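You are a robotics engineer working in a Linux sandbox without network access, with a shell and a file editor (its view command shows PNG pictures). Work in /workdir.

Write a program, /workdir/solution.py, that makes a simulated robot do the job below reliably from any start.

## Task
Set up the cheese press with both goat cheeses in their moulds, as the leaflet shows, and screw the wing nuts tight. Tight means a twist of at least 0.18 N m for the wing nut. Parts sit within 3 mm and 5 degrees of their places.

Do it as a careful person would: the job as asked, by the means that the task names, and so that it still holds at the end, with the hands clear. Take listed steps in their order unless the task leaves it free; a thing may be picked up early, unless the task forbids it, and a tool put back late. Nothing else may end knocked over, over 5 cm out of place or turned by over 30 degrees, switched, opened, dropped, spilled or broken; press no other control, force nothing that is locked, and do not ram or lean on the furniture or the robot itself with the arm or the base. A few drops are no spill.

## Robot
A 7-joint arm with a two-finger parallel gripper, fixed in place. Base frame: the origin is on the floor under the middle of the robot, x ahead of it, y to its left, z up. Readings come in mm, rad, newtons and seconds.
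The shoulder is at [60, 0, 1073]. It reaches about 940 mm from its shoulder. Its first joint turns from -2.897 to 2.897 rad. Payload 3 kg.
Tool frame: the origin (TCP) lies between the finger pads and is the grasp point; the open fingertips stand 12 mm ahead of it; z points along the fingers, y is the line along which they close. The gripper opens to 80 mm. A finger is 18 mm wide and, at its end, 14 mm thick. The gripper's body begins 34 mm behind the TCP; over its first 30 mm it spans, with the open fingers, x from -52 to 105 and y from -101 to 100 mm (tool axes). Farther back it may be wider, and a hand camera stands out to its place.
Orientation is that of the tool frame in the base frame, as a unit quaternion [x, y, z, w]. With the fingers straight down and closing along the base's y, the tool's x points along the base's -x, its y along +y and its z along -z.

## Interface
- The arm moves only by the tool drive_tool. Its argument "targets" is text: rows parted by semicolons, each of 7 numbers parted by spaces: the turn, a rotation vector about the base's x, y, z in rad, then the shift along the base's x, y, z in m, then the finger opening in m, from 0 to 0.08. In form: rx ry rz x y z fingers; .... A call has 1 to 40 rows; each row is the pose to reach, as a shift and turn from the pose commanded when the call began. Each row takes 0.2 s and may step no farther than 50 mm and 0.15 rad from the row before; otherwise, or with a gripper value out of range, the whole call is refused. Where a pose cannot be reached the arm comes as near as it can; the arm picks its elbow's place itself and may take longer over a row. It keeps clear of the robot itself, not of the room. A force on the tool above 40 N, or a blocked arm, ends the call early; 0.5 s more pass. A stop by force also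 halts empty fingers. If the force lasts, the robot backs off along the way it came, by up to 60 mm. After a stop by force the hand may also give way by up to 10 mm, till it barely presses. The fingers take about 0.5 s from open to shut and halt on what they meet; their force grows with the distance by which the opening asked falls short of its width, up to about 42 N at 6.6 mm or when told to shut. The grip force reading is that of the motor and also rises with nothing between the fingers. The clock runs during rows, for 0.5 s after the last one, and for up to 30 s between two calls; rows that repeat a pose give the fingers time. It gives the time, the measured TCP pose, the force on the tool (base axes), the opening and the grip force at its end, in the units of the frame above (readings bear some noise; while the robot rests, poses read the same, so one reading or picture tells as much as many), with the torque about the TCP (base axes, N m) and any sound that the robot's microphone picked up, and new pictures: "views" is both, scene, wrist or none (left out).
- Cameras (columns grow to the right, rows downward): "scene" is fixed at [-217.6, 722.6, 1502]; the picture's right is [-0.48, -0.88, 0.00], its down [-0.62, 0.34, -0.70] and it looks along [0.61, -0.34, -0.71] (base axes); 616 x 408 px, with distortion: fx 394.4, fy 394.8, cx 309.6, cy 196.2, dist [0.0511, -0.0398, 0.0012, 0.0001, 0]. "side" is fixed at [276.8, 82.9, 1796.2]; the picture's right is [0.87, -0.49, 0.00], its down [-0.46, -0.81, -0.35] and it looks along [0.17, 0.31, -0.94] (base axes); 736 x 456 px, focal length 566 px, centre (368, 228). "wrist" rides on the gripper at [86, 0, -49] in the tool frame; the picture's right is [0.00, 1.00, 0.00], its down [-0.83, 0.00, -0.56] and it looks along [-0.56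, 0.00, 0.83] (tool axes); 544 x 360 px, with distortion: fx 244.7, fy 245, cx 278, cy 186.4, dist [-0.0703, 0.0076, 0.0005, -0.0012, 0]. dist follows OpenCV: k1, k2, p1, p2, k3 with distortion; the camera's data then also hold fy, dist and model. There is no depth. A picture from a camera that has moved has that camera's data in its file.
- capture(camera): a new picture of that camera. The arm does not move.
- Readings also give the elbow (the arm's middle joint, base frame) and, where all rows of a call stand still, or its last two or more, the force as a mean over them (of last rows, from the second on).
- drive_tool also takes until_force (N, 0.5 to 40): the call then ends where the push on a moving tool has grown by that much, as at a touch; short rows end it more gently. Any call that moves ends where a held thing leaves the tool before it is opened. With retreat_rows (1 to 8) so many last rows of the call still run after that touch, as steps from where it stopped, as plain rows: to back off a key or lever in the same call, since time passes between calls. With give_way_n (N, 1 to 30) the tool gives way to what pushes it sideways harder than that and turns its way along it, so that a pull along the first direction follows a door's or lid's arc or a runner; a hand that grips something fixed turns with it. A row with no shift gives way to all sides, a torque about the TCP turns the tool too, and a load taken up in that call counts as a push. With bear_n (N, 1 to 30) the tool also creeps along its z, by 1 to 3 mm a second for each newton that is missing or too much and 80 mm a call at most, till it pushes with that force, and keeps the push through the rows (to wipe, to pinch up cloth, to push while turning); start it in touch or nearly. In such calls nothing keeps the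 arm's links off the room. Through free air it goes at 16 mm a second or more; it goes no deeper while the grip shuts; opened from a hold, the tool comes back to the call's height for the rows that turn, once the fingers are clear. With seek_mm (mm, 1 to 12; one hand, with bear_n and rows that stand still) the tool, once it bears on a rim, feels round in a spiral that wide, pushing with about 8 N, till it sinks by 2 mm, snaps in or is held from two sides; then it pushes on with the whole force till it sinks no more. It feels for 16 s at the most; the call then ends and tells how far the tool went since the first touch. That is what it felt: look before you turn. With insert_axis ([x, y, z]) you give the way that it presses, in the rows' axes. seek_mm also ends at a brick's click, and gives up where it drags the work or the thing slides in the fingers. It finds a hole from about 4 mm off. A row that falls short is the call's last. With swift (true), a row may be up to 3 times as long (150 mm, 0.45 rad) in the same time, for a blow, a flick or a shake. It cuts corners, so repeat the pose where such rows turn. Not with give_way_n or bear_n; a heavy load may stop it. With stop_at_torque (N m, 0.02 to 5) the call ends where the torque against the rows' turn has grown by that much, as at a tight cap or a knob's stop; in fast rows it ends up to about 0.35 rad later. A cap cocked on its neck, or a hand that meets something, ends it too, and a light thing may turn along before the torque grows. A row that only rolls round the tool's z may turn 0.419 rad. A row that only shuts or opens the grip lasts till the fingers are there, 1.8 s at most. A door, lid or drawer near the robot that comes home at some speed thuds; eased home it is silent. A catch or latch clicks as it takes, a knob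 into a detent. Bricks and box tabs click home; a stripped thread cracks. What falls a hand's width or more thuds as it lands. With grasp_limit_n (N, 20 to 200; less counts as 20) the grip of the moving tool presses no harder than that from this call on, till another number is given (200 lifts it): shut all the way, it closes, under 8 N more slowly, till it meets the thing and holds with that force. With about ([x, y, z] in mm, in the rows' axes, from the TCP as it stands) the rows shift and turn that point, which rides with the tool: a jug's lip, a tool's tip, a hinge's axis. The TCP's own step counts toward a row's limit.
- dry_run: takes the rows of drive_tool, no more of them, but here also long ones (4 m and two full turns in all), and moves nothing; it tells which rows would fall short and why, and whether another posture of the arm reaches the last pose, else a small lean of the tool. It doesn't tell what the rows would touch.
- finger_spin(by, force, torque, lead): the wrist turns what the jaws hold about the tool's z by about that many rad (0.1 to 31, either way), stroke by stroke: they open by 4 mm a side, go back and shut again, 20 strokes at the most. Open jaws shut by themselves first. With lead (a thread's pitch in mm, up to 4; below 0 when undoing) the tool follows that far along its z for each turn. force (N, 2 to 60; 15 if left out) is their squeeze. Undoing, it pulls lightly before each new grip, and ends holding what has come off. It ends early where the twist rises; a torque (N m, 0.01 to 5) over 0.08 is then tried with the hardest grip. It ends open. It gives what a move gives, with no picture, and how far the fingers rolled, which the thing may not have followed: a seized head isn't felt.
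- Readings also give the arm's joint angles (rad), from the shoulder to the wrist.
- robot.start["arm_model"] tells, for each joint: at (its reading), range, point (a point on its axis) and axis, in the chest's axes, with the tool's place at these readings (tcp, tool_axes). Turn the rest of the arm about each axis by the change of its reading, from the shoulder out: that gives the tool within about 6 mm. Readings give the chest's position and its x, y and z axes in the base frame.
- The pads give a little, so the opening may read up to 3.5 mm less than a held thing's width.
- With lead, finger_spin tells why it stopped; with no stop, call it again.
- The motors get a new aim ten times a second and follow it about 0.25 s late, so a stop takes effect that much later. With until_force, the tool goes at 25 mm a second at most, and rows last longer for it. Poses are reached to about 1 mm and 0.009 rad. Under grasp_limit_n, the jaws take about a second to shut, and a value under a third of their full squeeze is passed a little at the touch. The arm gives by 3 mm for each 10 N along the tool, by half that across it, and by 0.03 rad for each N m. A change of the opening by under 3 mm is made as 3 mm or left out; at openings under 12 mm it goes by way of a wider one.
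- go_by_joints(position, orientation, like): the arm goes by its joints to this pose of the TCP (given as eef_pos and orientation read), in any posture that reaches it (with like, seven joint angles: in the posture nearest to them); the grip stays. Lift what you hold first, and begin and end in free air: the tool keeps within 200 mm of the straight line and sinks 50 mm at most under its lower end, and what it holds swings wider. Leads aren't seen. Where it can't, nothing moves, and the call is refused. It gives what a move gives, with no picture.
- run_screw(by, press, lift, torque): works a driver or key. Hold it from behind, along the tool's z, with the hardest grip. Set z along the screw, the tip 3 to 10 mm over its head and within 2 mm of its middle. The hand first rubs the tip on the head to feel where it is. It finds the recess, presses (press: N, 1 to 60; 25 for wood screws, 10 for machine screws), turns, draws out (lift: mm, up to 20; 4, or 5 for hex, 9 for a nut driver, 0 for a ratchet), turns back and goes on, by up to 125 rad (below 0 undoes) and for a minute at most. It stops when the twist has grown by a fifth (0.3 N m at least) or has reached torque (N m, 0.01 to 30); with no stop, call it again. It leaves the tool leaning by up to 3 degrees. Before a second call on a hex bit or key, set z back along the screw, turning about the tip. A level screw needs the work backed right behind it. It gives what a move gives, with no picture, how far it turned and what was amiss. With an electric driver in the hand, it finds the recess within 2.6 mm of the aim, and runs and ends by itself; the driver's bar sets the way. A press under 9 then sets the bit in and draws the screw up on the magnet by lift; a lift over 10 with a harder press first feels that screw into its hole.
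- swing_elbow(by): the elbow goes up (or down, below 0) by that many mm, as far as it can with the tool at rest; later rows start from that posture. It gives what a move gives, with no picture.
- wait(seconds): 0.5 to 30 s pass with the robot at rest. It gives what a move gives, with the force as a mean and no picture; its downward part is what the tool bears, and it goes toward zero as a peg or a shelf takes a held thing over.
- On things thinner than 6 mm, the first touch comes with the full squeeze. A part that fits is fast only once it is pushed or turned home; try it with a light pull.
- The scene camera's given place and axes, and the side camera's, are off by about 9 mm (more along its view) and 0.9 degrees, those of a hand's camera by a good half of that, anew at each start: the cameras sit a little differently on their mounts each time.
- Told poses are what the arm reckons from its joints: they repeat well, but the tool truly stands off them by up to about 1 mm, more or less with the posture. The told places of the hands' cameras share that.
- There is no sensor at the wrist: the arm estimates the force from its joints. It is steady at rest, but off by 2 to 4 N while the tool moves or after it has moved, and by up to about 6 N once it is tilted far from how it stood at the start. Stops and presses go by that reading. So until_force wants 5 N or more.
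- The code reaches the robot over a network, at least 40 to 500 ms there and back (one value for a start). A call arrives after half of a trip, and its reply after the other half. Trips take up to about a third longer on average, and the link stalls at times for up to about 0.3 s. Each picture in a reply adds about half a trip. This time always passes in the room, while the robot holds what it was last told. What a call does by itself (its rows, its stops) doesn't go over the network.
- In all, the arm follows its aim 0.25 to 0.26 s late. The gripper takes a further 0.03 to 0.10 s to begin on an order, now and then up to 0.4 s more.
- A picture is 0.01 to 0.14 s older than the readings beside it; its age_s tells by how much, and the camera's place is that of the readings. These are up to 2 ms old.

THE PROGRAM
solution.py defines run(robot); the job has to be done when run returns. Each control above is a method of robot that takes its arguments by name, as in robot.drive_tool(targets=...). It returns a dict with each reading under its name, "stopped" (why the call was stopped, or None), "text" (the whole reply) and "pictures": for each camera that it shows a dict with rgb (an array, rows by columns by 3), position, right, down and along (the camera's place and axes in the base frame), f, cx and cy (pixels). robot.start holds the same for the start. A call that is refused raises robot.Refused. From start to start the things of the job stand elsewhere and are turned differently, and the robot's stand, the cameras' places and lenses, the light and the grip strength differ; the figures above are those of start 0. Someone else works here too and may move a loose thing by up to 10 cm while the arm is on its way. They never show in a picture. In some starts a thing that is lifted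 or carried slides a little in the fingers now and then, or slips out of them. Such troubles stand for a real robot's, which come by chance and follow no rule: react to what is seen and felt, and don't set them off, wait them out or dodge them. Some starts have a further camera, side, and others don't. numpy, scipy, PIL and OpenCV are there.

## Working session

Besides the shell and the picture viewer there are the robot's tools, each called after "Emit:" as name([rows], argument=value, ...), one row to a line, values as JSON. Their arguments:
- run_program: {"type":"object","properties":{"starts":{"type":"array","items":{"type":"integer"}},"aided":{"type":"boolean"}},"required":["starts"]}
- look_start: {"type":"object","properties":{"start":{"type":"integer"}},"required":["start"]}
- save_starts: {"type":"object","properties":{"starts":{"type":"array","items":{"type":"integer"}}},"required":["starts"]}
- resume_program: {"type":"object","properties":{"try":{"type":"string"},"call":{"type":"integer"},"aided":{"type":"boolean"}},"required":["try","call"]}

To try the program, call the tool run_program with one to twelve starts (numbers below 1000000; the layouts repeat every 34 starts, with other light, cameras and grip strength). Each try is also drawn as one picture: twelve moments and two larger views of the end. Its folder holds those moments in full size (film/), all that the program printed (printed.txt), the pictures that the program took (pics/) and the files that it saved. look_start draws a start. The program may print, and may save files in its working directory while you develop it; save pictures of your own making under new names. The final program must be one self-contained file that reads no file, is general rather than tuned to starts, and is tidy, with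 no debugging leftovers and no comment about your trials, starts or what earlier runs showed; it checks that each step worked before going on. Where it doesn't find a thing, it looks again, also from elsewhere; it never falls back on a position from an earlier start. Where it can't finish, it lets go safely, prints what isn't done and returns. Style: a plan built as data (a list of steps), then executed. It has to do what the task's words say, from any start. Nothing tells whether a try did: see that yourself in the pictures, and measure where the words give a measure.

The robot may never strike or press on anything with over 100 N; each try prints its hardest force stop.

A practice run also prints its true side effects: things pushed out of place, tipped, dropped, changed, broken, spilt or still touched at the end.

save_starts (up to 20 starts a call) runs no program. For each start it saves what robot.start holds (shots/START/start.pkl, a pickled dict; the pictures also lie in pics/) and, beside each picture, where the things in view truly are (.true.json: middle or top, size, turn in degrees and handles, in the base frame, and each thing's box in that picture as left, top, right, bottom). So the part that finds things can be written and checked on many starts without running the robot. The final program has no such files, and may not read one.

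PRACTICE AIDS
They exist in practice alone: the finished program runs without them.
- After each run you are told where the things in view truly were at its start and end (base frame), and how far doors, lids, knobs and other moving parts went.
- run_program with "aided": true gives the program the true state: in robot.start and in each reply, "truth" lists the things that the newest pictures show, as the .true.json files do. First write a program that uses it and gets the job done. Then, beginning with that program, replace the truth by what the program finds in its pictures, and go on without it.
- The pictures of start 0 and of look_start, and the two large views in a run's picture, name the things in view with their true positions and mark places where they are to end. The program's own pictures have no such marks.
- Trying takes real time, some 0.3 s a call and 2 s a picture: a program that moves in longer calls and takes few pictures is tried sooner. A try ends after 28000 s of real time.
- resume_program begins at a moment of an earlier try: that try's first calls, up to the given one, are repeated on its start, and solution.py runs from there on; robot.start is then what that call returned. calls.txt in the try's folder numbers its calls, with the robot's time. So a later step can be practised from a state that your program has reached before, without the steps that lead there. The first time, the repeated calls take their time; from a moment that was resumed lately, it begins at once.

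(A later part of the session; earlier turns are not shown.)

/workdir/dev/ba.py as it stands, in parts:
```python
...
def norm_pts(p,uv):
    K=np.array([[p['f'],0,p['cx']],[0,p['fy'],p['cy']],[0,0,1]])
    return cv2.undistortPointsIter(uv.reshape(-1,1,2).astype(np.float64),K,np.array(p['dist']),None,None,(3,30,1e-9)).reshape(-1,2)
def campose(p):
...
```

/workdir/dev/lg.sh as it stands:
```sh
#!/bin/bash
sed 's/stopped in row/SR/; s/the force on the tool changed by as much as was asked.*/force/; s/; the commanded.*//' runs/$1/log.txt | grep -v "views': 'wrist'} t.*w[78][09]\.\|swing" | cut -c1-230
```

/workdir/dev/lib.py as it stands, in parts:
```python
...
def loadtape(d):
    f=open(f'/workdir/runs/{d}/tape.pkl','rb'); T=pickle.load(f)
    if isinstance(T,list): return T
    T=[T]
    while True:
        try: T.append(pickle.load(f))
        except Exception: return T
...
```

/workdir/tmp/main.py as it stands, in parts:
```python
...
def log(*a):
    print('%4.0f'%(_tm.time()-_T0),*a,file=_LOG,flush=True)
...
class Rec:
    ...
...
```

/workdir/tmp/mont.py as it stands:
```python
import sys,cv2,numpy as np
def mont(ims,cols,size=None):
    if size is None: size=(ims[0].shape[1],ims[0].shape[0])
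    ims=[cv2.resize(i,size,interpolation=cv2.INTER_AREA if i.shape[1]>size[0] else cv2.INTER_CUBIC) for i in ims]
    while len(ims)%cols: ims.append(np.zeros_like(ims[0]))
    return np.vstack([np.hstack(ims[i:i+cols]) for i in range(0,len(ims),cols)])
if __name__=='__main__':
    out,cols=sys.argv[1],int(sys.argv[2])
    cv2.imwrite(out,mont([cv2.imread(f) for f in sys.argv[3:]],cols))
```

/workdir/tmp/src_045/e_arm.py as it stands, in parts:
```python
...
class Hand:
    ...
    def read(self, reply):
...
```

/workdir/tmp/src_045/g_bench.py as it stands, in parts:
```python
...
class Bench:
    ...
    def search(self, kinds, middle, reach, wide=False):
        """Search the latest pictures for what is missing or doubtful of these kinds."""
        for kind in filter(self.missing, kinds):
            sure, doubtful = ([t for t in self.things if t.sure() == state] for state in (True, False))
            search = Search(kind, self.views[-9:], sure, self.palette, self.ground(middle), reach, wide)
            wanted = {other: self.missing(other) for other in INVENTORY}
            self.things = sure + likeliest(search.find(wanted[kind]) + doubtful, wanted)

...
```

```bash
cd /workdir && cat > tmp/low.py <<'E'
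import re,glob,numpy as np
rows=[]
for f in sorted(glob.glob('runs/04[0245]_start*/log.txt')+glob.glob('runs/034*/log.txt')):
    L=open(f).read().splitlines()
    for i,l in enumerate(L):
        if "{'until_force': 6}" in l and 'w' in l and re.search(r'drive (1\d|2\d) ',l) and i+3<len(L) and re.search(r'drive [23]  t',L[i+1]) and 'grasp_limit' in L[i+2]:
            P=[np.array(re.search(r't\d+ \[(.*?)\]',x).group(1).split(),float) for x in L[i:i+3]]
            F=[np.array(re.search(r'F\[(.*?)\]',x).group(1).split(),float) for x in L[i:i+3]]
            w=re.search(r' w([\d.]+)',L[i+2]).group(1)
            print(f[5:17],'touch' if 'stopped' in l else 'none ','z %.1f'%P[0][2],'d1',np.round(P[1]-P[0],1),'d2 %.1f'%(P[2]-P[0])[2],'Fz',[x[2] for x in F],'w',w,'STOP' if 'limit at' in L[i+1]+L[i+2] else '', L[i+3][5:40] if 'SETB' in L[i+3] else '', L[i+4][5:50] if 'SETB' in L[i+4] else '')
E
python3 tmp/low.py | sed 's/np.float64//g' | tail -70
```

```text
042_start142 touch z 760.4 d1 [ 0.  -0.9  0. ] d2 0.1 Fz [(2.8), (-3.3), (-3.4)] w 19.1   
042_start142 touch z 760.5 d1 [-1.  -1.4  0. ] d2 0.0 Fz [(-2.2), (-2.1), (-1.9)] w 19.1   
042_start142 touch z 760.4 d1 [-1.2 -1.3  0. ] d2 1.0 Fz [(-0.3), (-1.7), (-2.0)] w 19.1   
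042_start142 touch z 760.4 d1 [-1.1 -0.2 -0.1] d2 0.8 Fz [(1.6), (-3.6), (-4.0)] w 19.1   
042_start142 touch z 760.3 d1 [-1.4  0.   0.2] d2 0.1 Fz [(-2.3), (-2.6), (-2.6)] w 19.1   
042_start142 touch z 760.2 d1 [ 0.1  0.7 -0.1] d2 0.1 Fz [(-0.7), (-1.6), (-0.9)] w 19.1   
042_start142 touch z 760.8 d1 [ 0.  -0.1  0. ] d2 -0.1 Fz [(-0.6), (-0.8), (-1.2)] w 18.0   
042_start142 touch z 760.0 d1 [-1.   0.9  0.3] d2 1.0 Fz [(-1.0), (-2.5), (-2.2)] w 18.4   
042_start142 touch z 760.4 d1 [-1.2 -0.1  1. ] d2 1.1 Fz [(-0.6), (-0.8), (-1.2)] w 18.4   
042_start143 touch z 761.2 d1 [-0.8  0.5 -0.1] d2 0.1 Fz [(2.5), (2.4), (0.9)] w 45.0   
042_start143 touch z 760.2 d1 [0.2 0.3 0.2] d2 0.3 Fz [(1.3), (0.1), (0.3)] w 43.9   
042_start144 touch z 755.0 d1 [1.  0.9 0.6] d2 0.5 Fz [(1.3), (-0.6), (-0.8)] w 16.0   
042_start144 touch z 760.3 d1 [0.3 0.1 0.5] d2 0.8 Fz [(-0.5), (-1.1), (-1.7)] w 42.9   
042_start144 touch z 760.3 d1 [-0.9 -0.3  0.2] d2 0.2 Fz [(0.9), (-0.2), (-0.2)] w 42.5   
042_start144 touch z 753.7 d1 [0.2 0.2 0.1] d2 0.0 Fz [(2.3), (0.9), (0.9)] w 17.9   
042_start144 touch z 760.5 d1 [0.  0.  0.1] d2 0.1 Fz [(1.5), (0.8), (0.7)] w 42.5   
042_start145 touch z 758.2 d1 [ 0.  -0.1  0.1] d2 1.4 Fz [(-1.7), (-1.9), (-0.4)] w 29.4   
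042_start145 touch z 760.6 d1 [-0.6 -0.9  0.3] d2 0.2 Fz [(0.4), (-0.2), (-0.3)] w 42.7   
042_start145 touch z 753.1 d1 [-0.8  1.1  0.2] d2 0.4 Fz [(0.0), (-0.6), (-0.6)] w 42.7   
042_start146 touch z 753.0 d1 [-1.   0.9  1. ] d2 1.0 Fz [(2.2), (2.3), (2.3)] w 44.8   
042_start146 touch z 760.2 d1 [-0.8 -0.4  0.5] d2 0.6 Fz [(0.0), (1.3), (1.1)] w 43.5   
042_start147 touch z 760.8 d1 [-0.4  1.   0.2] d2 0.5 Fz [(0.5), (-0.1), (-0.2)] w 31.7   
042_start147 touch z 760.0 d1 [-0.7 -1.   0.6] d2 0.6 Fz [(-0.2), (-0.5), (-0.5)] w 29.5   
042_start147 none  z 757.8 d1 [0.2 0.1 1.1] d2 0.9 Fz [(0.8), (-0.4), (-0.2)] w 11.5   
042_start147 touch z 759.9 d1 [ 0.2 -0.1  0. ] d2 0.6 Fz [(-0.4), (-0.8), (-1.5)] w 43.2   
042_start147 touch z 759.6 d1 [ 0.7 -1.2  0.5] d2 0.3 Fz [(0.6), (-0.4), (-0.4)] w 43.2   
042_start147 touch z 760.0 d1 [0.1 0.1 0.9] d2 0.9 Fz [(-1.4), (-1.4), (-1.4)] w 43.2   
042_start148 touch z 753.3 d1 [-0.9  0.6  0.1] d2 0.1 Fz [(3.2), (2.5), (2.3)] w 44.5   
042_start148 touch z 752.7 d1 [0.1 0.1 0.8] d2 0.6 Fz [(4.5), (1.9), (1.7)] w 43.4   
042_start149 touch z 760.8 d1 [ 0.1 -0.2  0.1] d2 0.5 Fz [(2.5), (1.4), (1.2)] w 43.4   
042_start150 touch z 761.0 d1 [0.8 0.2 0.6] d2 0.4 Fz [(1.2), (1.9), (1.9)] w 43.7   
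042_start150 touch z 760.7 d1 [-0.8  0.2  1.2] d2 1.1 Fz [(2.0), (0.6), (0.6)] w 43.3   
042_start151 touch z 762.8 d1 [ 0.3 -0.1  0.9] d2 0.8 Fz [(1.8), (4.4), (2.4)] w 44.5   
042_start151 touch z 760.9 d1 [-1.   0.4  0.1] d2 0.1 Fz [(0.4), (0.4), (-0.1)] w 43.1   
044_start142 touch z 762.9 d1 [0.  1.3 0.2] d2 0.2 Fz [(-0.1), (-2.4), (-2.6)] w 44.6   
044_start142 touch z 760.5 d1 [-1.4 -1.1  0.1] d2 0.1 Fz [(-0.9), (-1.7), (-1.8)] w 42.8   
045_start152 touch z 760.5 d1 [-0.8  0.8  0.3] d2 0.3 Fz [(2.5), (0.2), (-0.5)] w 43.4   
045_start152 touch z 760.8 d1 [-1.1  0.4  0.2] d2 0.3 Fz [(0.6), (0.3), (0.6)] w 43.4   
045_start153 touch z 761.3 d1 [0.  0.3 0.2] d2 0.2 Fz [(2.1), (1.1), (0.3)] w 43.7   
045_start153 touch z 762.8 d1 [ 1.3 -1.2  0.5] d2 0.5 Fz [(2.4), (1.6), (1.6)] w 12.7   
045_start153 touch z 760.4 d1 [-0.5 -0.7  1.3] d2 1.2 Fz [(3.0), (0.4), (0.5)] w 43.5   
045_start154 touch z 761.7 d1 [ 0.9 -0.1  0.4] d2 0.4 Fz [(0.4), (-0.3), (-0.7)] w 43.8   
045_start154 touch z 754.5 d1 [ 1.2 -0.2  0.2] d2 0.1 Fz [(1.1), (-1.5), (-0.3)] w 44.4   
045_start154 touch z 761.1 d1 [-0.1 -0.3  1.1] d2 1.0 Fz [(-1.7), (-1.0), (-0.9)] w 18.2   
045_start155 touch z 760.6 d1 [-1.  -0.6  0.1] d2 0.1 Fz [(-0.6), (0.6), (0.7)] w 43.7   
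045_start155 touch z 762.6 d1 [-0.7 -1.8  0.8] d2 0.8 Fz [(2.2), (-0.3), (-0.1)] w 11.5   
045_start155 touch z 760.2 d1 [0.  0.2 0.2] d2 0.5 Fz [(0.5), (-0.6), (-0.8)] w 43.4   
045_start156 touch z 760.1 d1 [0.2 0.4 0.1] d2 0.4 Fz [(-1.3), (-1.9), (-0.4)] w 29.9   
045_start156 touch z 760.1 d1 [-0.1  0.   0. ] d2 0.9 Fz [(-0.2), (-0.1), (-0.8)] w 42.7   
045_start156 touch z 762.2 d1 [0.  0.1 0. ] d2 0.8 Fz [(-0.3), (-1.6), (-1.8)] w 44.5   
045_start156 touch z 760.2 d1 [-1.  -0.4  0.3] d2 0.3 Fz [(1.5), (-1.7), (-2.1)] w 42.8   
045_start157 touch z 760.5 d1 [-0.2 -0.1  0.3] d2 0.5 Fz [(1.8), (1.2), (1.4)] w 42.7   
045_start157 touch z 760.4 d1 [-1.4  0.5 -0.1] d2 -0.1 Fz [(2.3), (-0.2), (0.1)] w 42.6   
045_start158 touch z 760.0 d1 [-0.9  0.1  0.2] d2 0.9 Fz [(1.0), (1.3), (1.7)] w 0.0  SETBACK the fingers closed to 0 mm  
045_start158 touch z 760.0 d1 [ 0.  -0.1  1.2] d2 1.1 Fz [(2.1), (0.3), (0.4)] w 43.7   
045_start158 touch z 762.1 d1 [-0.4 -1.4  0. ] d2 -0.1 Fz [(1.3), (0.2), (-0.6)] w 15.0   
045_start158 touch z 762.0 d1 [ 0.3 -0.1  1.2] d2 1.2 Fz [(0.7), (-0.6), (-0.7)] w 44.9   
045_start158 touch z 760.4 d1 [ 0.1 -0.3  1.5] d2 0.1 Fz [(-0.5), (0.2), (-0.2)] w 43.5 STOP  
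045_start158 touch z 760.2 d1 [-0.7  0.3  0.5] d2 0.5 Fz [(3.6), (2.2), (2.3)] w 43.7   
045_start159 touch z 761.3 d1 [1.2 0.9 0.2] d2 0.6 Fz [(2.0), (1.2), (1.3)] w 42.8   
045_start159 touch z 753.4 d1 [-0.1 -0.1  0.4] d2 0.4 Fz [(2.5), (2.0), (1.9)] w 44.4   
045_start159 touch z 760.5 d1 [-0.8 -0.6  0.1] d2 0.0 Fz [(1.8), (0.6), (0.6)] w 42.8   
045_start160 touch z 760.9 d1 [-0.5  0.3  1.1] d2 1.1 Fz [(0.6), (-0.4), (-0.4)] w 43.6   
045_start161 touch z 761.6 d1 [-0.4 -0.5  0.9] d2 0.6 Fz [(2.1), (1.1), (0.9)] w 43.0   
045_start161 touch z 760.5 d1 [0.1 0.  0.1] d2 0.9 Fz [(1.0), (0.9), (0.8)] w 43.0   
045_start162 touch z 760.6 d1 [-0.9 -0.2  0.2] d2 0.2 Fz [(0.9), (-1.3), (-0.2)] w 43.3   
045_start162 touch z 760.6 d1 [-0.7 -1.1 -0.1] d2 0.2 Fz [(-0.5), (-0.4), (-0.3)] w 64.9 STOP SETBACK the fingers closed to 65 mm 
045_start162 touch z 760.8 d1 [-1.1  0.   0. ] d2 0.2 Fz [(0.3), (-0.5), (-0.4)] w 43.3   
045_start163 touch z 759.7 d1 [-0.3  0.4  0.4] d2 0.5 Fz [(1.5), (0.7), (0.4)] w 43.4   
045_start163 touch z 759.7 d1 [0.  0.4 0.2] d2 0.1 Fz [(-0.3), (-0.4), (-0.2)] w 42.5   
```

```bash
cd /workdir && cat > tmp/low2.py <<'E'
import re,glob,numpy as np
res=[]
for f in sorted(glob.glob('runs/04[0245]_start*/log.txt')+glob.glob('runs/03[14]*/log.txt')):
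    L=open(f).read().splitlines()
    for i,l in enumerate(L):
        if "{'until_force': 6}" in l and 'stopped' in l and re.search(r'drive (1\d|2\d) ',l) and i+3<len(L) and re.search(r'drive [23]  t',L[i+1]) and 'grasp_limit' in L[i+2]:
            P=[np.array(re.search(r't\d+ \[(.*?)\]',x).group(1).split(),float) for x in L[i:i+3]]
            w=float(re.search(r' w([\d.]+)',L[i+2]).group(1))
            if not 40<w<47: continue
            out=next((x for x in L[i:] if 'LETGO' in x or 'SETBACK' in x),'')
            res.append(((P[2]-P[0])[2],'SETBACK' in out, out[5:70] if 'SETB' in out else ''))
res.sort()
for lo,hi in((-1,.25),(.25,.65),(.65,3)):
    r=[x for x in res if lo<=x[0]<hi]; print(lo,hi,len(r),sum(x[1] for x in r),[x[2] for x in r if x[1]])
E
python3 tmp/low2.py; cat runs/045_start156/printed.txt; dev/lg.sh 045_start156 | grep -v "^ *[0-9]* #" | head -90; ls runs/045_start156/film
```

```text
-1 0.25 32 4 ['SETBACK the hand was stopped on its way (stopped in row 21: the h', 'SETBACK the nut has slipped in the fingers', 'SETBACK the hand was stopped on its way (stopped in row 8: the he', 'SETBACK the nut did not come up as it was held']
0.25 0.65 39 5 ['SETBACK the hand was stopped on its way (stopped in row 11: the h', 'SETBACK the hand was stopped on its way (stopped in row 13: the h', 'SETBACK the hand was stopped on its way (stopped in row 18: the h', 'SETBACK the nut left the fingers short of its place', 'SETBACK the hand was stopped on its way (stopped in row 6: the he']
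0.65 3 46 4 ['SETBACK the nut did not come up as it was held', 'SETBACK the hand was stopped on its way (stopped in row 21: the h', 'SETBACK the hand was stopped on its way (stopped in row 34: the h', 'SETBACK the hand was stopped on its way (stopped in row 24: the h']
Trying to set a wing nut on the left rod: the nut has slipped in the fingers.
Looking for the nut again.
Looking for the nut again.
The nut took a twist of 0.43 N m.
The nut took a twist of 0.45 N m.
The press is set up and both nuts are tight.
   0 STEP find the press and its parts call 0
 298 SURVEY mount d[4.7 -0.3 -1.7] r[-0.5 0.2 0.2] base [599.5 -25.6 740.0] base:0.79 leaf:0.91 moul:0.87 moul:0.85 chee:0.94 chee:0.93 pan:0.70 foll:0.83 foll:0.83 bar:0.88 nut:0.79 nut:0.75 moul:0.82 curd:0.86
 298 STEP set the pan on the base call 15
 348 INSPECT pan True q0.70 [501.1 205.5 755.2] d[-0.3 -1.1 2.6] r[-5.8 1.0 -0.4] tilt 4 roll 4 
 350 CHOOSE pan final w2 o14 c0.0  lean 4
 356 REFIT pan q0.78 d[-0.4 0.0 -0.1] r[0.1 -0.4 -0.0] 
 386 EXAM q0.70 d[0.3 -0.7 -0.4] r[0.1 -0.1 -0.3]
 386 REFIT base None d[0.0 0.0 0.0] r[0.0 0.0 0.0] 
 391 LETGO gap -0.9 lean 0
 395 REFIT pan q0.74 d[-0.1 -0.0 -0.7] r[0.0 0.1 -0.2] 
 395 SEATED pan 0 True q0.70 [0.0 -0.1 -0.7] tilt 0.1
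 395 STEP stand the left mould in the pan call 33
 404 INSPECT mould True q0.85 [662.6 218.6 775.8] d[0.2 0.3 0.9] r[0.1 0.3 1.9] tilt 0 roll -0 
 405 CHOOSE mould final w56 o70 c1.0  lean 0
 408 REFIT mould q0.81 d[0.1 -0.1 0.1] r[0.0 -0.2 1.6] 
 445 EXAM q0.85 d[0.2 -0.1 -0.0] r[-0.2 -0.5 -0.3]
 445 REFIT base q0.85 d[0.1 0.1 0.0] r[0.0 -0.0 -0.1] 
 451 LETGO gap 1.0 lean 0
 456 REFIT mould q0.76 d[-0.9 0.6 0.0] r[1.5 1.2 -0.5] 
 456 SEATED mould -1 True q0.85 [0.1 -0.4 0.0] tilt 1.9
 456 STEP stand the right mould in the pan call 48
 469 INSPECT mould True q0.82 [658.6 309.1 775.6] d[0.3 -0.7 0.6] r[-0.3 0.2 -14.9] tilt 0 roll 0 
 471 CHOOSE mould final w56 o70 c1.0  lean 0
 476 REFIT mould q0.82 d[0.0 -0.1 -0.5] r[-0.0 0.0 1.1] 
 496 EXAM q0.82 d[-0.0 -0.2 -0.9] r[0.2 -0.5 0.3]
 496 REFIT base q0.81 d[0.5 -0.5 0.0] r[-0.0 -0.0 0.1] 
 501 LETGO gap 0.9 lean 1
 508 REFIT mould q0.78 d[1.0 0.0 0.6] r[0.7 -0.4 1.0] 
 508 SEATED mould 1 True q0.82 [0.3 0.8 0.6] tilt 0.8
 508 STEP put a cheese into the left mould call 59
 521 INSPECT cheese True q0.97 [555.3 -240.2 764.8] d[0.4 0.5 -0.0] r[-0.7 -0.5 -3.9] tilt 0 roll 0 
 526 CHOOSE cheese final w46 o60 c1.0  lean 0
 533 REFIT cheese q0.92 d[-0.1 -0.2 0.1] r[-0.5 0.1 -0.1] 
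 546 EXAM q0.97 d[-0.6 0.1 0.1] r[0.3 0.5 -0.1]
 546 REFIT mould q0.73 d[-0.2 0.3 -0.1] r[0.0 0.3 0.1] 
 552 LETGO gap 31.8 lean 1
 556 REFIT cheese q0.85 d[0.5 0.9 -0.5] r[-2.9 2.4 -0.0] 
 556 SEATED cheese -1 True q0.97 [-1.7 1.2 -0.5] tilt 3.8
 556 STEP put a cheese into the right mould call 76
 568 INSPECT cheese True q0.87 [624.4 -368.0 764.8] d[-0.3 0.5 -0.3] r[-1.1 1.9 1.9] tilt 2 roll 1 
 571 CHOOSE cheese final w46 o60 c1.0  lean 2
 577 REFIT cheese q0.93 d[0.3 -0.4 -0.0] r[0.4 -2.1 0.6] 
 599 EXAM q0.87 d[-0.5 -0.8 -0.4] r[-0.5 0.2 -0.2]
 599 REFIT mould q0.75 d[-0.0 0.4 -0.0] r[-0.1 -0.1 0.3] 
 605 LETGO gap 34.1 lean 1
 610 REFIT cheese q0.83 d[0.4 -0.7 -0.3] r[2.3 2.5 -0.0] 
 610 SEATED cheese 1 True q0.87 [1.4 1.1 -0.4] tilt 3.5
 610 STEP centre the left mould and its cheese call 91
 627 REFIT base None d[0.0 0.0 0.0] r[0.0 0.0 0.0] 
 629 INSPECT cheese True q0.87 [601.6 17.2 779.8] d[-1.0 0.5 0.3] r[2.0 3.9 -4.1] tilt 6 roll -2 
 629 SEATED cheese -1 True q0.87 [-1.6 1.4 -0.3] tilt 6.4
 671 REFIT base None d[0.0 0.0 0.0] r[0.0 0.0 0.0] 
 672 INSPECT cheese True q0.82 [600.1 16.1 779.2] d[-2.4 -0.4 -0.3] r[2.8 1.3 3.6] tilt 3 roll -3 
 672 SEATED cheese -1 True q0.82 [-0.1 -0.3 -0.8] tilt 3.1
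 672 STEP centre the right mould and its cheese call 109
 686 REFIT base q0.89 d[-0.7 0.2 0.0] r[-0.0 0.1 -0.0] 
 687 INSPECT cheese True q0.88 [601.7 -69.9 779.4] d[0.2 0.0 -0.3] r[1.4 -1.1 7.5] tilt 4 roll 1 
 687 SEATED cheese 1 True q0.88 [2.0 1.7 -0.7] tilt 3.9
 727 REFIT base q0.90 d[0.2 0.1 0.0] r[-0.0 0.1 -0.0] 
 730 INSPECT cheese True q0.88 [600.8 -68.8 779.6] d[-1.3 1.9 0.7] r[1.7 0.7 -5.5] tilt 2 roll -2 
 730 SEATED cheese 1 True q0.88 [0.6 0.0 -0.5] tilt 1.9
 780 REFIT base q0.88 d[-0.3 0.1 0.0] r[0.0 -0.0 -0.0] 
 782 INSPECT cheese True q0.76 [599.6 -67.8 779.8] d[-1.5 1.5 0.4] r[0.7 0.4 4.1] tilt 1 roll -1 
 782 SEATED cheese 1 True q0.76 [0.5 -0.0 -0.3] tilt 0.9
 782 STEP put a follower on the left cheese call 131
 794 INSPECT follower True q0.88 [674.0 -268.6 768.4] d[-0.5 0.4 -0.1] r[0.6 0.9 -11.2] tilt 0 roll -0 
 795 CHOOSE follower final w22 o36 c1.0  lean 0
 798 REFIT follower q0.90 d[-0.0 -0.0 0.1] r[-0.1 0.0 0.3] 
 820 EXAM q0.88 d[-0.1 0.2 -0.1] r[0.8 0.8 0.2]
 820 REFIT mould q0.79 d[0.3 -0.3 -0.0] r[0.5 0.3 -0.1] 
 827 LETGO gap 0.9 lean 1
 832 REFIT follower q0.84 d[-0.0 0.2 0.4] r[0.3 0.1 0.3] 
 832 SEATED follower -1 True q0.88 [-0.1 0.0 0.4] tilt 0.3
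 832 STEP put a follower on the right cheese call 142
 843 INSPECT follower True q0.84 [747.0 -172.5 765.0] d[0.1 0.6 0.4] r[1.0 1.4 6.2] tilt 13 roll 12 
 843 CHOOSE follower final w22 o36 c1.3  lean 9
 847 REFIT follower q0.87 d[-0.1 -0.1 -0.2] r[-0.1 -0.0 -0.4] 
 870 EXAM q0.84 d[0.1 0.1 -0.4] r[-0.4 0.5 0.4]
 870 REFIT mould q0.82 d[0.3 0.4 -0.3] r[0.8 0.3 0.0] 
 878 LETGO gap 0.4 lean 11
 882 REFIT follower q0.91 d[0.8 -0.1 0.3] r[0.0 0.0 0.6] 
 882 SEATED follower 1 True q0.84 [0.2 0.8 0.3] tilt 0.1
 882 STEP lay the bar over the rods call 155
 898 INSPECT bar True q0.90 [776.8 330.6 753.1] d[-0.2 -0.9 0.7] r[0.0 -0.4 -0.1] tilt 6 roll -2 
 902 CHOOSE bar final w31 o45 c3.7  lean 3
 916 REFIT bar q0.87 d[0.2 -0.2 0.4] r[0.1 -0.3 -0.1] 
 943 EXAM q0.90 d[0.1 0.1 -0.8] r[0.3 -0.2 -0.1]
 943 REFIT base q0.89 d[0.8 0.2 0.0] r[-0.0 -0.0 0.1] 
 953 LETGO gap 0.3 lean 5
 957 REFIT bar q0.87 d[-0.4 -0.1 -0.3] r[0.1 0.6 -0.3] 
00_0s.png
01_24s.png
02_97s.png
03_124s.png
04_182s.png
05_229s.png
06_321s.png
07_413s.png
08_578s.png
09_724s.png
10_945s.png
11_1026s.png
```

```bash
cd /workdir && dev/lg.sh 045_start156 | sed -n '/STEP set a wing nut on the left/,/STEP run the left/p' | cut -c1-190 | grep -v "views': 'wrist'} t" | head -80; python3 - <<'E'
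from PIL import Image
import glob
f=sorted(glob.glob('/workdir/runs/045_start156/film/*.png'))
ims=[Image.open(x) for x in f]; print(ims[0].size)
w,h=ims[0].size
M=Image.new('RGB',(w*2,h*2))
for k,i in enumerate((0,6,8,11)): M.paste(ims[i],(k%2*w,k//2*h))
M.save('/workdir/tmp/v156.png')
E
```

```text
 957 STEP set a wing nut on the left rod call 172
 970 INSPECT nut True q0.80 [618.7 -187.9 756.4] d[0.5 -0.0 0.4] r[0.3 0.0 0.9] tilt 97 roll -37 
 975 CHOOSE nut rest w12 o32 c2.9 makeshift lean 15
 980 REFIT nut q0.86 d[-0.0 -0.1 0.0] r[-0.2 0.2 -0.0] 
 982 #178 drive 5 {'until_force': 8} t496 [636.3 -197.8 771.7] F[2.1 -1.0 -1.2] M0.17 w32.0 g0.0 q3 -0.05 q7 -0.27 
 984 #179 drive 2 {'grasp_limit_n': 200} t497 [636.8 -197.9 772.9] F[2.9 -0.1 0.7] M0.06 w3.6 g44.2 q3 -0.05 q7 -0.27 
 986 #180 drive 5  t499 [635.7 -197.9 791.5] F[1.4 0.0 -2.1] M0.10 w3.6 g43.9 q3 -0.05 q7 -0.27 
 998 SETBACK the nut has slipped in the fingers
 998 STEP free the hand call 181
1018 #183 drive 40 {'until_force': 7} t516 [586.4 -308.7 780.5] F[1.5 0.0 -0.1] M0.28 w3.6 g44.4 q3 -0.13 q7 0.98 SR 30: force
1020 #184 drive 2  t517 [585.4 -307.7 780.6] F[1.0 -0.3 -0.2] M0.23 w29.6 g0.1 q3 -0.13 q7 0.98 
1022 #185 drive 6  t519 [585.8 -308.2 840.5] F[1.4 1.8 -1.4] M0.04 w29.6 g0.1 q3 -0.17 q7 1.03 
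1022 STEP set a wing nut on the left rod call 185
1041 REFOUND nut q0.00 [588.1 -297.0 760.0] tilt 180 roll -0
1052 INSPECT nut True q0.86 [588.2 -296.8 760.0] d[0.1 0.2 -0.0] r[0.8 -1.3 179.3] tilt 179 roll 0 
1072 INSPECT nut False q0.00 [709.4 -351.6 757.1] d[0.0 0.0 0.0] r[0.0 0.0 0.0] tilt 93 roll 15 
1096 REFOUND nut q0.00 [712.9 -369.9 757.2] tilt 89 roll 19
1108 INSPECT nut True q0.82 [713.0 -370.3 757.5] d[0.1 -0.4 0.4] r[1.2 0.1 -0.2] tilt 90 roll 18 
1111 CHOOSE nut final w45 o65 c4.2  lean 0
1117 REFIT nut q0.86 d[-0.1 0.2 -0.5] r[0.7 0.0 0.5] 
1119 #203 drive 5 {'until_force': 8} t590 [706.8 -374.2 762.6] F[2.1 -0.1 0.1] M0.19 w64.9 g0.1 q3 0.09 q7 -1.09 
1123 #204 drive 22 {'until_force': 6} t594 [706.4 -375.1 760.1] F[1.6 0.4 -0.2] M0.19 w64.9 g0.0 q3 0.08 q7 -1.08 SR 16: force
1125 #205 drive 2  t595 [706.3 -375.1 760.1] F[1.7 0.5 -0.1] M0.19 w64.9 g0.1 q3 0.08 q7 -1.08 
1128 #206 drive 2 {'grasp_limit_n': 200} t597 [706.8 -374.7 761.0] F[0.6 0.2 -0.8] M0.18 w42.7 g43.0 q3 0.08 q7 -1.07 
1130 #207 drive 5  t599 [706.7 -374.6 780.2] F[1.6 1.4 -1.2] M0.17 w42.7 g43.2 q3 0.08 q7 -1.07 
1141 EXAM q0.82 d[0.5 -0.2 -0.9] r[0.3 0.1 0.3]
1141 REFIT base None d[0.0 0.0 0.0] r[0.0 0.0 0.0] 
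1143 #209 drive 1  t607 [599.9 79.4 891.5] F[1.1 1.7 -1.3] M0.24 w42.7 g42.7 q3 0.01 q7 -0.55 
1146 #210 drive 6 {'until_force': 8.0} t609 [600.2 80.1 878.6] F[0.8 1.6 -0.7] M0.39 w42.8 g43.9 q3 0.01 q7 -0.54 
1146 LETGO gap 0.1 lean 90
1148 #211 drive 2  t610 [601.0 79.9 878.9] F[1.5 2.2 0.2] M0.39 w54.1 g0.0 q3 0.01 q7 -0.54 
1151 REFIT nut q0.80 d[-0.1 0.4 0.3] r[0.3 0.3 0.5] 
1151 SEATED nut -1 True q0.82 [-0.3 0.0 0.3] tilt 0.5
1151 STEP set a wing nut on the right rod call 212
1165 INSPECT nut True q0.83 [588.3 -296.8 760.4] d[0.2 -0.1 0.5] r[-0.2 0.2 -0.0] tilt 179 roll 0 
1184 CHOOSE nut rest w46 o66 c2.2  lean 15
1201 REFIT nut q0.90 d[-0.1 0.1 -0.1] r[-0.3 -0.4 0.1] 
1203 #216 drive 6 {'until_force': 8} t648 [587.4 -297.0 764.9] F[2.8 1.5 -0.7] M0.17 w66.0 g0.1 q3 -0.05 q7 -0.27 
1206 #217 drive 22 {'until_force': 6} t652 [587.8 -296.2 762.2] F[2.7 2.2 -0.3] M0.00 w66.0 g0.0 q3 -0.05 q7 -0.27 SR 16: force
1207 #218 drive 2  t653 [587.8 -296.1 762.2] F[3.4 1.2 -1.6] M-0.05 w66.0 g0.0 q3 -0.06 q7 -0.26 
1209 #219 drive 2 {'grasp_limit_n': 200} t655 [587.7 -296.0 763.0] F[3.8 0.7 -1.8] M-0.04 w44.5 g44.8 q3 -0.06 q7 -0.26 
1211 #220 drive 5  t656 [587.6 -295.8 782.6] F[2.6 -0.2 -2.1] M-0.07 w44.5 g43.9 q3 -0.07 q7 -0.25 
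1217 EXAM q0.83 d[0.1 0.1 -0.2] r[0.3 0.5 1.0]
1219 #222 drive 1  t661 [571.5 -296.8 772.6] F[1.1 0.0 -1.2] M0.20 w44.5 g43.8 q3 -0.04 q7 0.52 
1222 #223 drive 11 {'until_force': 8.0} t665 [572.5 -296.6 763.0] F[2.1 1.1 -0.8] M0.25 w44.5 g43.8 q3 -0.04 q7 0.53 SR 11: force
1222 LETGO gap 4.3 lean 39
1224 #224 drive 2  t666 [572.4 -296.8 763.2] F[2.9 0.8 -1.7] M0.28 w55.6 g0.1 q3 -0.04 q7 0.52 
1235 INSPECT nut True q0.83 [575.1 -300.5 757.1] d[4.4 -7.2 -6.2] r[13.3 -156.2 50.4] tilt 90 roll 17 
1238 CHOOSE nut final w45 o65 c4.7  lean 0
1245 REFIT nut q0.84 d[-0.5 0.0 -0.0] r[-0.1 0.6 -0.1] 
1247 #229 drive 5 {'until_force': 8} t687 [574.9 -296.5 763.5] F[3.2 0.6 -0.5] M0.14 w64.6 g0.1 q3 -0.20 q7 0.81 
1250 #230 drive 23 {'until_force': 6} t691 [575.3 -296.3 760.2] F[2.0 -0.1 1.5] M0.35 w64.6 g0.1 q3 -0.20 q7 0.81 SR 16: force
1251 #231 drive 2  t692 [574.3 -296.7 760.5] F[2.5 0.7 -1.7] M0.29 w64.6 g0.0 q3 -0.20 q7 0.81 
1254 #232 drive 2 {'grasp_limit_n': 200} t694 [574.3 -296.8 760.5] F[2.3 0.4 -2.1] M0.30 w42.8 g43.2 q3 -0.20 q7 0.81 
1256 #233 drive 5  t696 [574.6 -296.4 780.5] F[2.1 -0.6 -2.3] M0.05 w42.8 g43.5 q3 -0.22 q7 0.82 
1262 EXAM q0.83 d[0.3 -0.5 -0.7] r[-0.5 -0.1 -0.3]
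1262 REFIT base None d[0.0 0.0 0.0] r[0.0 0.0 0.0] 
1264 #235 drive 1  t702 [601.6 -130.0 888.0] F[0.1 2.0 -1.2] M0.13 w42.7 g43.1 q3 0.09 q7 0.60 
1267 #236 drive 7 {'until_force': 8.0} t704 [601.1 -131.3 873.5] F[-0.9 1.1 -2.4] M0.10 w42.7 g42.9 q3 0.09 q7 0.59 
1267 LETGO gap -1.1 lean 90
1268 #237 drive 2  t706 [601.8 -130.6 874.5] F[0.7 2.1 -1.7] M-0.03 w53.7 g0.3 q3 0.09 q7 0.59 
1270 REFIT nut q0.84 d[-0.4 -1.4 -0.7] r[0.5 0.1 0.6] 
1270 SEATED nut 1 True q0.83 [1.5 -0.3 -0.7] tilt 0.5
1270 STEP run the left nut down to the bar call 238
(640, 400)
```

View /workdir/tmp/v156.png

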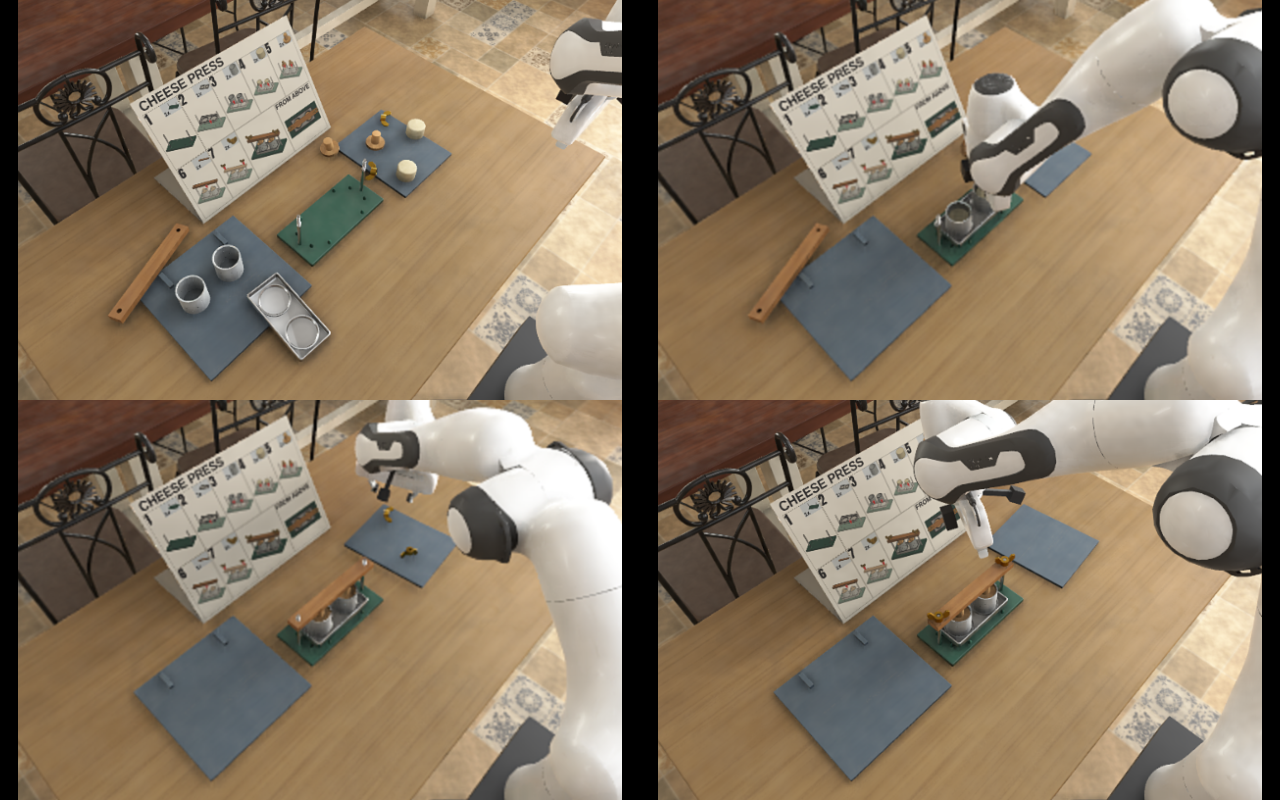

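```bash
cd /workdir && sed -n '/STEP put a follower on the right/,/#187/p' runs/045_start156/log.txt | cut -c1-170 | grep "#"; sed -n 1,200p dev/lib.py | grep -n "def " ; ls runs/045_start156/pics | sed -n '1,400p' | grep -c png;  ls runs/045_start156/pics | grep png | tr '\n' ' ' | cut -c1-2500
```

```text
 836 #143 drive 12 {'views': 'wrist'} t402 [748.3 -175.8 838.0] F[2.1 0.6 -0.9] M0.23 w79.7 g0.0 q3 -0.18 q7 0.59 
 841 #144 drive 17 {'views': 'wrist'} t406 [749.3 -170.8 839.2] F[2.9 0.5 -0.8] M0.24 w79.7 g0.1 q3 0.14 q7 -0.96 
 847 #145 drive 4 {'views': 'wrist'} t409 [747.4 -169.2 817.8] F[2.4 1.1 -0.9] M0.10 w36.4 g0.1 q3 0.04 q7 -0.71 
 850 #146 drive 6 {'until_force': 8} t411 [747.6 -168.9 782.6] F[1.7 0.0 -0.9] M0.17 w36.4 g0.0 q3 0.02 q7 -0.69 
 852 #147 drive 2 {'grasp_limit_n': 200} t413 [747.6 -168.8 782.7] F[1.9 -0.2 -1.0] M0.15 w20.7 g44.6 q3 0.02 q7 -0.68 
 856 #148 drive 5  t414 [747.6 -168.6 802.6] F[1.9 0.9 -1.7] M0.16 w20.7 g44.2 q3 0.02 q7 -0.69 
 866 #149 drive 18 {'views': 'wrist'} t419 [600.0 -67.2 860.7] F[1.5 0.2 -1.7] M0.13 w20.7 g44.0 q3 0.49 q7 -2.21 
 868 #150 swing  {'by': 200} t420 [600.2 -67.6 860.8] F[0.6 1.7 -1.6] M0.00 w20.7 g44.0 q3 0.17 q7 -2.34 
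 872 #152 drive 1  t422 [599.8 -68.0 860.4] F[1.2 2.1 -1.9] M0.15 w20.7 g44.0 q3 0.17 q7 -2.35 
 878 #153 drive 13 {'until_force': 8.0} t425 [601.4 -68.5 835.6] F[1.5 1.2 1.2] M0.21 w20.7 g44.5 q3 0.17 q7 -2.36 stopped in row 11: the force on the tool changed by as 
 880 #154 drive 2  t426 [600.9 -67.9 835.7] F[2.1 0.5 -0.7] M0.24 w31.8 g0.1 q3 0.17 q7 -2.36 
 882 #155 drive 5 {'views': 'wrist'} t428 [601.2 -67.8 880.6] F[2.3 0.5 -2.6] M0.07 w31.8 g0.1 q3 0.18 q7 -2.36 
 888 #156 drive 15 {'views': 'wrist'} t432 [755.8 291.9 864.4] F[2.9 1.7 0.3] M-0.12 w79.7 g0.0 q3 0.11 q7 -1.70 
 894 #157 drive 21 {'views': 'wrist'} t437 [750.2 329.0 870.6] F[1.8 -0.9 -1.5] M0.26 w79.7 g0.1 q3 -0.26 q7 0.26 
 911 #158 drive 18 {'views': 'wrist'} t446 [765.9 357.7 793.1] F[1.9 -0.6 -0.8] M0.17 w44.9 g0.1 q3 -0.35 q7 1.51 
 913 #159 swing  {'by': 200} t448 [766.0 357.7 793.1] F[0.6 -0.6 -1.2] M0.21 w44.9 g0.1 q3 -0.34 q7 1.51 
 913 #160 swing  {'by': 200} t449 [765.9 357.6 793.0] F[0.8 -0.6 -1.2] M0.20 w44.9 g0.1 q3 -0.34 q7 1.51 
 914 #161 swing  {'by': 200} t450 [765.9 357.6 793.1] F[0.8 -0.5 -1.2] M0.20 w44.9 g0.1 q3 -0.34 q7 1.51 
 918 #163 drive 5 {'until_force': 8} t452 [766.4 358.8 763.5] F[1.8 0.7 -1.3] M0.23 w44.9 g0.0 q3 -0.33 q7 1.52 
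 924 #164 drive 22 {'until_force': 6} t457 [766.1 357.7 760.1] F[1.9 0.5 -1.3] M0.23 w44.9 g0.4 q3 -0.33 q7 1.53 stopped in row 22: the force on the tool changed by as mu
 925 #165 drive 2  t458 [766.3 358.1 760.2] F[2.1 1.1 -1.9] M0.23 w44.9 g0.0 q3 -0.33 q7 1.53 
 928 #166 drive 2 {'grasp_limit_n': 200} t460 [766.2 358.1 760.5] F[2.9 0.4 -0.4] M0.27 w29.9 g44.1 q3 -0.33 q7 1.53 
 930 #167 drive 5  t461 [766.3 358.4 780.8] F[1.8 0.7 -3.1] M0.07 w29.9 g43.7 q3 -0.33 q7 1.53 
 943 #168 drive 32 {'views': 'wrist'} t469 [599.9 -55.2 884.4] F[1.9 -0.1 -1.4] M0.13 w29.8 g43.5 q3 -0.14 q7 -1.69 
 945 #169 drive 1  t470 [601.4 -55.3 883.9] F[2.5 0.1 -2.0] M0.01 w29.8 g44.1 q3 -0.13 q7 -1.71 
 953 #170 drive 14 {'until_force': 8.0} t474 [601.7 -55.0 849.5] F[1.2 0.3 -0.1] M0.27 w29.8 g43.9 q3 -0.16 q7 -1.72 stopped in row 13: the force on the tool changed by a
 955 #171 drive 2  t475 [601.7 -55.0 849.5] F[2.0 0.3 -1.0] M0.19 w40.6 g0.0 q3 -0.16 q7 -1.72 
 957 #172 drive 5 {'views': 'wrist'} t477 [601.4 -55.3 894.3] F[0.5 0.4 -0.8] M0.01 w40.6 g0.0 q3 -0.17 q7 -1.71 
 960 #173 drive 9 {'views': 'wrist'} t480 [642.4 -191.2 822.7] F[1.7 -0.9 -1.9] M0.29 w79.7 g0.1 q3 -0.19 q7 -1.82 
 966 #174 drive 18 {'views': 'wrist'} t485 [646.1 -196.8 821.0] F[1.1 -0.2 -1.3] M0.06 w79.7 g0.0 q3 -0.52 q7 -0.23 
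 967 #175 swing  {'by': 200} t486 [645.9 -197.8 821.4] F[0.5 0.5 -0.6] M0.00 w79.7 g0.0 q3 -0.07 q7 -0.04 
 980 #177 drive 8 {'views': 'wrist'} t493 [636.3 -197.1 798.8] F[1.5 0.8 -0.8] M0.27 w32.0 g0.1 q3 -0.05 q7 -0.26 
 982 #178 drive 5 {'until_force': 8} t496 [636.3 -197.8 771.7] F[2.1 -1.0 -1.2] M0.17 w32.0 g0.0 q3 -0.05 q7 -0.27 
 984 #179 drive 2 {'grasp_limit_n': 200} t497 [636.8 -197.9 772.9] F[2.9 -0.1 0.7] M0.06 w3.6 g44.2 q3 -0.05 q7 -0.27 
 986 #180 drive 5  t499 [635.7 -197.9 791.5] F[1.4 0.0 -2.1] M0.10 w3.6 g43.9 q3 -0.05 q7 -0.27 
 997 #181 drive 23 {'views': 'wrist'} t505 [581.1 -276.5 778.5] F[2.4 2.0 -1.2] M0.03 w3.6 g44.0 q3 0.12 q7 0.31 
1006 #182 drive 13 {'views': 'wrist'} t509 [586.2 -307.6 806.4] F[2.9 -1.2 -0.8] M0.10 w3.6 g43.8 q3 -0.15 q7 1.01 
1018 #183 drive 40 {'until_force': 7} t516 [586.4 -308.7 780.5] F[1.5 0.0 -0.1] M0.28 w3.6 g44.4 q3 -0.13 q7 0.98 stopped in row 30: the force on the tool changed by as m
1020 #184 drive 2  t517 [585.4 -307.7 780.6] F[1.0 -0.3 -0.2] M0.23 w29.6 g0.1 q3 -0.13 q7 0.98 
1022 #185 drive 6  t519 [585.8 -308.2 840.5] F[1.4 1.8 -1.4] M0.04 w29.6 g0.1 q3 -0.17 q7 1.03 
1026 #186 drive 12 {'views': 'wrist'} t522 [578.7 -234.8 913.5] F[0.7 0.2 -1.3] M-0.06 w80.1 g0.1 q3 -0.17 q7 0.73 
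1030 #187 drive 16 {'views': 'wrist'} t527 [592.8 -339.8 919.5] F[1.4 0.5 -1.5] M0.12 w80.1 g0.1 q3 -0.01 q7 -0.76 
5:def draw(things,view,s=4,crop=None,others=(),r=1):
16:def dataset(f,GT={}):
21:def loadtape(d):
29:def _vi2(s,p,*a): _vi(s,p,*a); s.rgb=np.asarray(p['rgb'])
31:def replay(d,n,calls=None):
43:    def __init__(s,d): s.T=loadtape(d); s.start=s.T[0][2]; s.n=0
44:    def __getattr__(s,name):
45:        def call(**k):
49:def pics_at(d,n,calls):
133
000_scene.png 000_side.png 000_wrist.png 002_wrist.png 007_wrist.png 008_wrist.png 010_wrist.png 011_wrist.png 013_wrist.png 015_wrist.png 016_wrist.png 018_wrist.png 020_wrist.png 021_wrist.png 023_wrist.png 028_wrist.png 029_wrist.png 033_wrist.png 034_wrist.png 040_wrist.png 045_wrist.png 047_wrist.png 048_wrist.png 050_wrist.png 055_wrist.png 060_wrist.png 065_wrist.png 066_wrist.png 067_wrist.png 069_wrist.png 074_wrist.png 079_wrist.png 080_wrist.png 081_wrist.png 086_wrist.png 087_wrist.png 090_wrist.png 094_wrist.png 099_wrist.png 100_wrist.png 101_wrist.png 104_wrist.png 105_wrist.png 110_wrist.png 112_wrist.png 117_wrist.png 118_wrist.png 119_wrist.png 124_wrist.png 125_wrist.png 132_wrist.png 133_wrist.png 137_wrist.png 138_wrist.png 140_wrist.png 141_wrist.png 148_wrist.png 149_wrist.png 150_wrist.png 153_wrist.png 159_wrist.png 160_wrist.png 163_wrist.png 164_wrist.png 165_wrist.png 166_wrist.png 170_wrist.png 175_wrist.png 176_wrist.png 177_wrist.png 178_wrist.png 183_wrist.png 185_wrist.png 189_wrist.png 190_wrist.png 191_wrist.png 193_wrist.png 197_wrist.png 204_wrist.png 208_wrist.png 209_wrist.png 210_wrist.png 213_wrist.png 214_wrist.png 218_wrist.png 219_wrist.png 224_wrist.png 225_wrist.png 226_wrist.png 228_wrist.png 229_wrist.png 230_wrist.png 231_wrist.png 233_wrist.png 234_wrist.png 235_wrist.png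 236_wrist.png 238_wrist.png 239_wrist.png 241_wrist.png 242_wrist.png 248_wrist.png 253_wrist.png 254_wrist.png 255_wrist.png 256_wrist.png 263_wrist.png 267_wrist.png 268_wrist.png 269_wrist.png 270_wrist.png 277_wrist.png 281_wrist.png 282_wrist.png 283_wrist.png 284_wrist.png 329_wrist.png 330_wrist.png 331_wrist.png 332_wrist.png 333_wrist.png 371_wrist.png 372_wrist.png 376_wrist.png 377_wrist.png 378_wrist.png 379_wrist.png 401_wrist.png 402_wrist.png 403_wrist.png 415_wrist.png 416_wrist.png 417_wrist.png 
```

```bash
cd /workdir && sed -n 16,60p dev/lib.py; cat > tmp/p156.py <<'E'
import sys; sys.path.insert(0,'dev')
from lib import *
T=loadtape('runs/045_start156')
ims=[]
for n in (173,176,177,181,182,186):
    r=T[n][2]; p=r.get('pictures',{}).get('wrist')
    if p is None: print('no',n); continue
    im=np.ascontiguousarray(p['rgb']).copy(); cv2.putText(im,str(n),(10,30),0,1,(255,0,0),2); ims.append(im)
while len(ims)<6: ims.append(ims[0]*0)
cv2.imwrite('tmp/v156.png',np.vstack([np.hstack(ims[:3]),np.hstack(ims[3:])])[...,::-1])
E
python3 tmp/p156.py
```

```text
def dataset(f,GT={}):
    if not GT: GT.update(pickle.load(open('/workdir/tmp/gt.pkl','rb')))
    D=pickle.load(open(f,'rb')); M=Mount(); M.error=Pose().nudged(GT[f][0])
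    return [View(p,M,80) for n,p,t in D],[Thing(k,Pose(R,p)) for k,R,p,q,t in GT[f][1]],M
FILES=sorted(glob.glob('/workdir/runs/00[56]_start*/data.pkl'))
def loadtape(d):
    f=open(f'/workdir/runs/{d}/tape.pkl','rb'); T=pickle.load(f)
    if isinstance(T,list): return T
    T=[T]
    while True:
        try: T.append(pickle.load(f))
        except Exception: return T
_vi=View.__init__
def _vi2(s,p,*a): _vi(s,p,*a); s.rgb=np.asarray(p['rgb'])
View.__init__=_vi2
def replay(d,n,calls=None):
    """things, palette, views of a traced run at the state saved at call n"""
    T=loadtape(d); S=pickle.load(open(f'/workdir/runs/{d}/state_{n}.pkl','rb'))
    M=Mount(); M.error=Pose(*S['mount']); P=Palette(); P.green=S['green']; P.tints=dict(P.TINTS,table=(S['tints']['table'][0],P.TINTS['table'][1]))
    V={i:View(T[i][2]['pictures']['wrist'],M,T[i][2].get('grip_width') or T[i-1][2].get('grip_width',80)) for i in (calls or range(1,n+1)) if 'wrist' in (T[i][2].get('pictures') or {})}
    th=[]
    for k,R,p,q,_ in S['things']:
        t=Thing(k,Pose(R,p)); t.quality=q; th.append(t)
    return th,P,V,T
class Tape:
    """replays a traced run's replies"""
    class Refused(Exception): pass
    def __init__(s,d): s.T=loadtape(d); s.start=s.T[0][2]; s.n=0
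    def __getattr__(s,name):
        def call(**k):
            s.n+=1; assert s.T[s.n][0]==name,(s.n,name); return s.T[s.n][2]
        return call
import json,re
def pics_at(d,n,calls):
    """things, palette and the pictures taken at these calls, found by the logged TCP"""
    S=pickle.load(open(f'/workdir/runs/{d}/state_{n}.pkl','rb')); M=Mount(); M.error=Pose(*S['mount']); P=Palette(); P.green=S['green']; P.tints=S['tints']
    th=[]
    for k,R,p,q,_ in S['things']:
        t=Thing(k,Pose(R,p)); t.quality=q; th.append(t)
    L=open(f'/workdir/runs/{d}/log.txt').read(); J=[(f,json.load(open(f))) for f in sorted(glob.glob(f'/workdir/runs/{d}/pics/*_wrist.json'))]; V=[]
    tcp=np.array([(Pose(np.c_[j['right'],j['down'],j['along']],j['position'])@NOMINAL_MOUNT.inv()).p for f,j in J]); num=np.array([int(f.split('/')[-1][:3]) for f,j in J])
    for c in calls:
        m=re.search(r'#%d .*? t\d+ \[(.*?)\].* w([0-9.]+) g'%c,L); i=np.argmin(np.linalg.norm(tcp-np.array(m[1].split(),float),axis=1)+np.abs(num-c*1.15)*0.02); f,j=J[i]
        V.append(View(dict(j,rgb=cv2.imread(f[:-4]+'png')[...,::-1]),M,float(m[2])))
    return th,P,VTraceback (most recent call last):
  File "/workdir/tmp/p156.py", line 3, in <module>
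    T=loadtape('runs/045_start156')
  File "/workdir/dev/lib.py", line 22, in loadtape
    f=open(f'/workdir/runs/{d}/tape.pkl','rb'); T=pickle.load(f)
FileNotFoundError: [Errno 2] No such file or directory: '/workdir/runs/runs/045_start156/tape.pkl'
```

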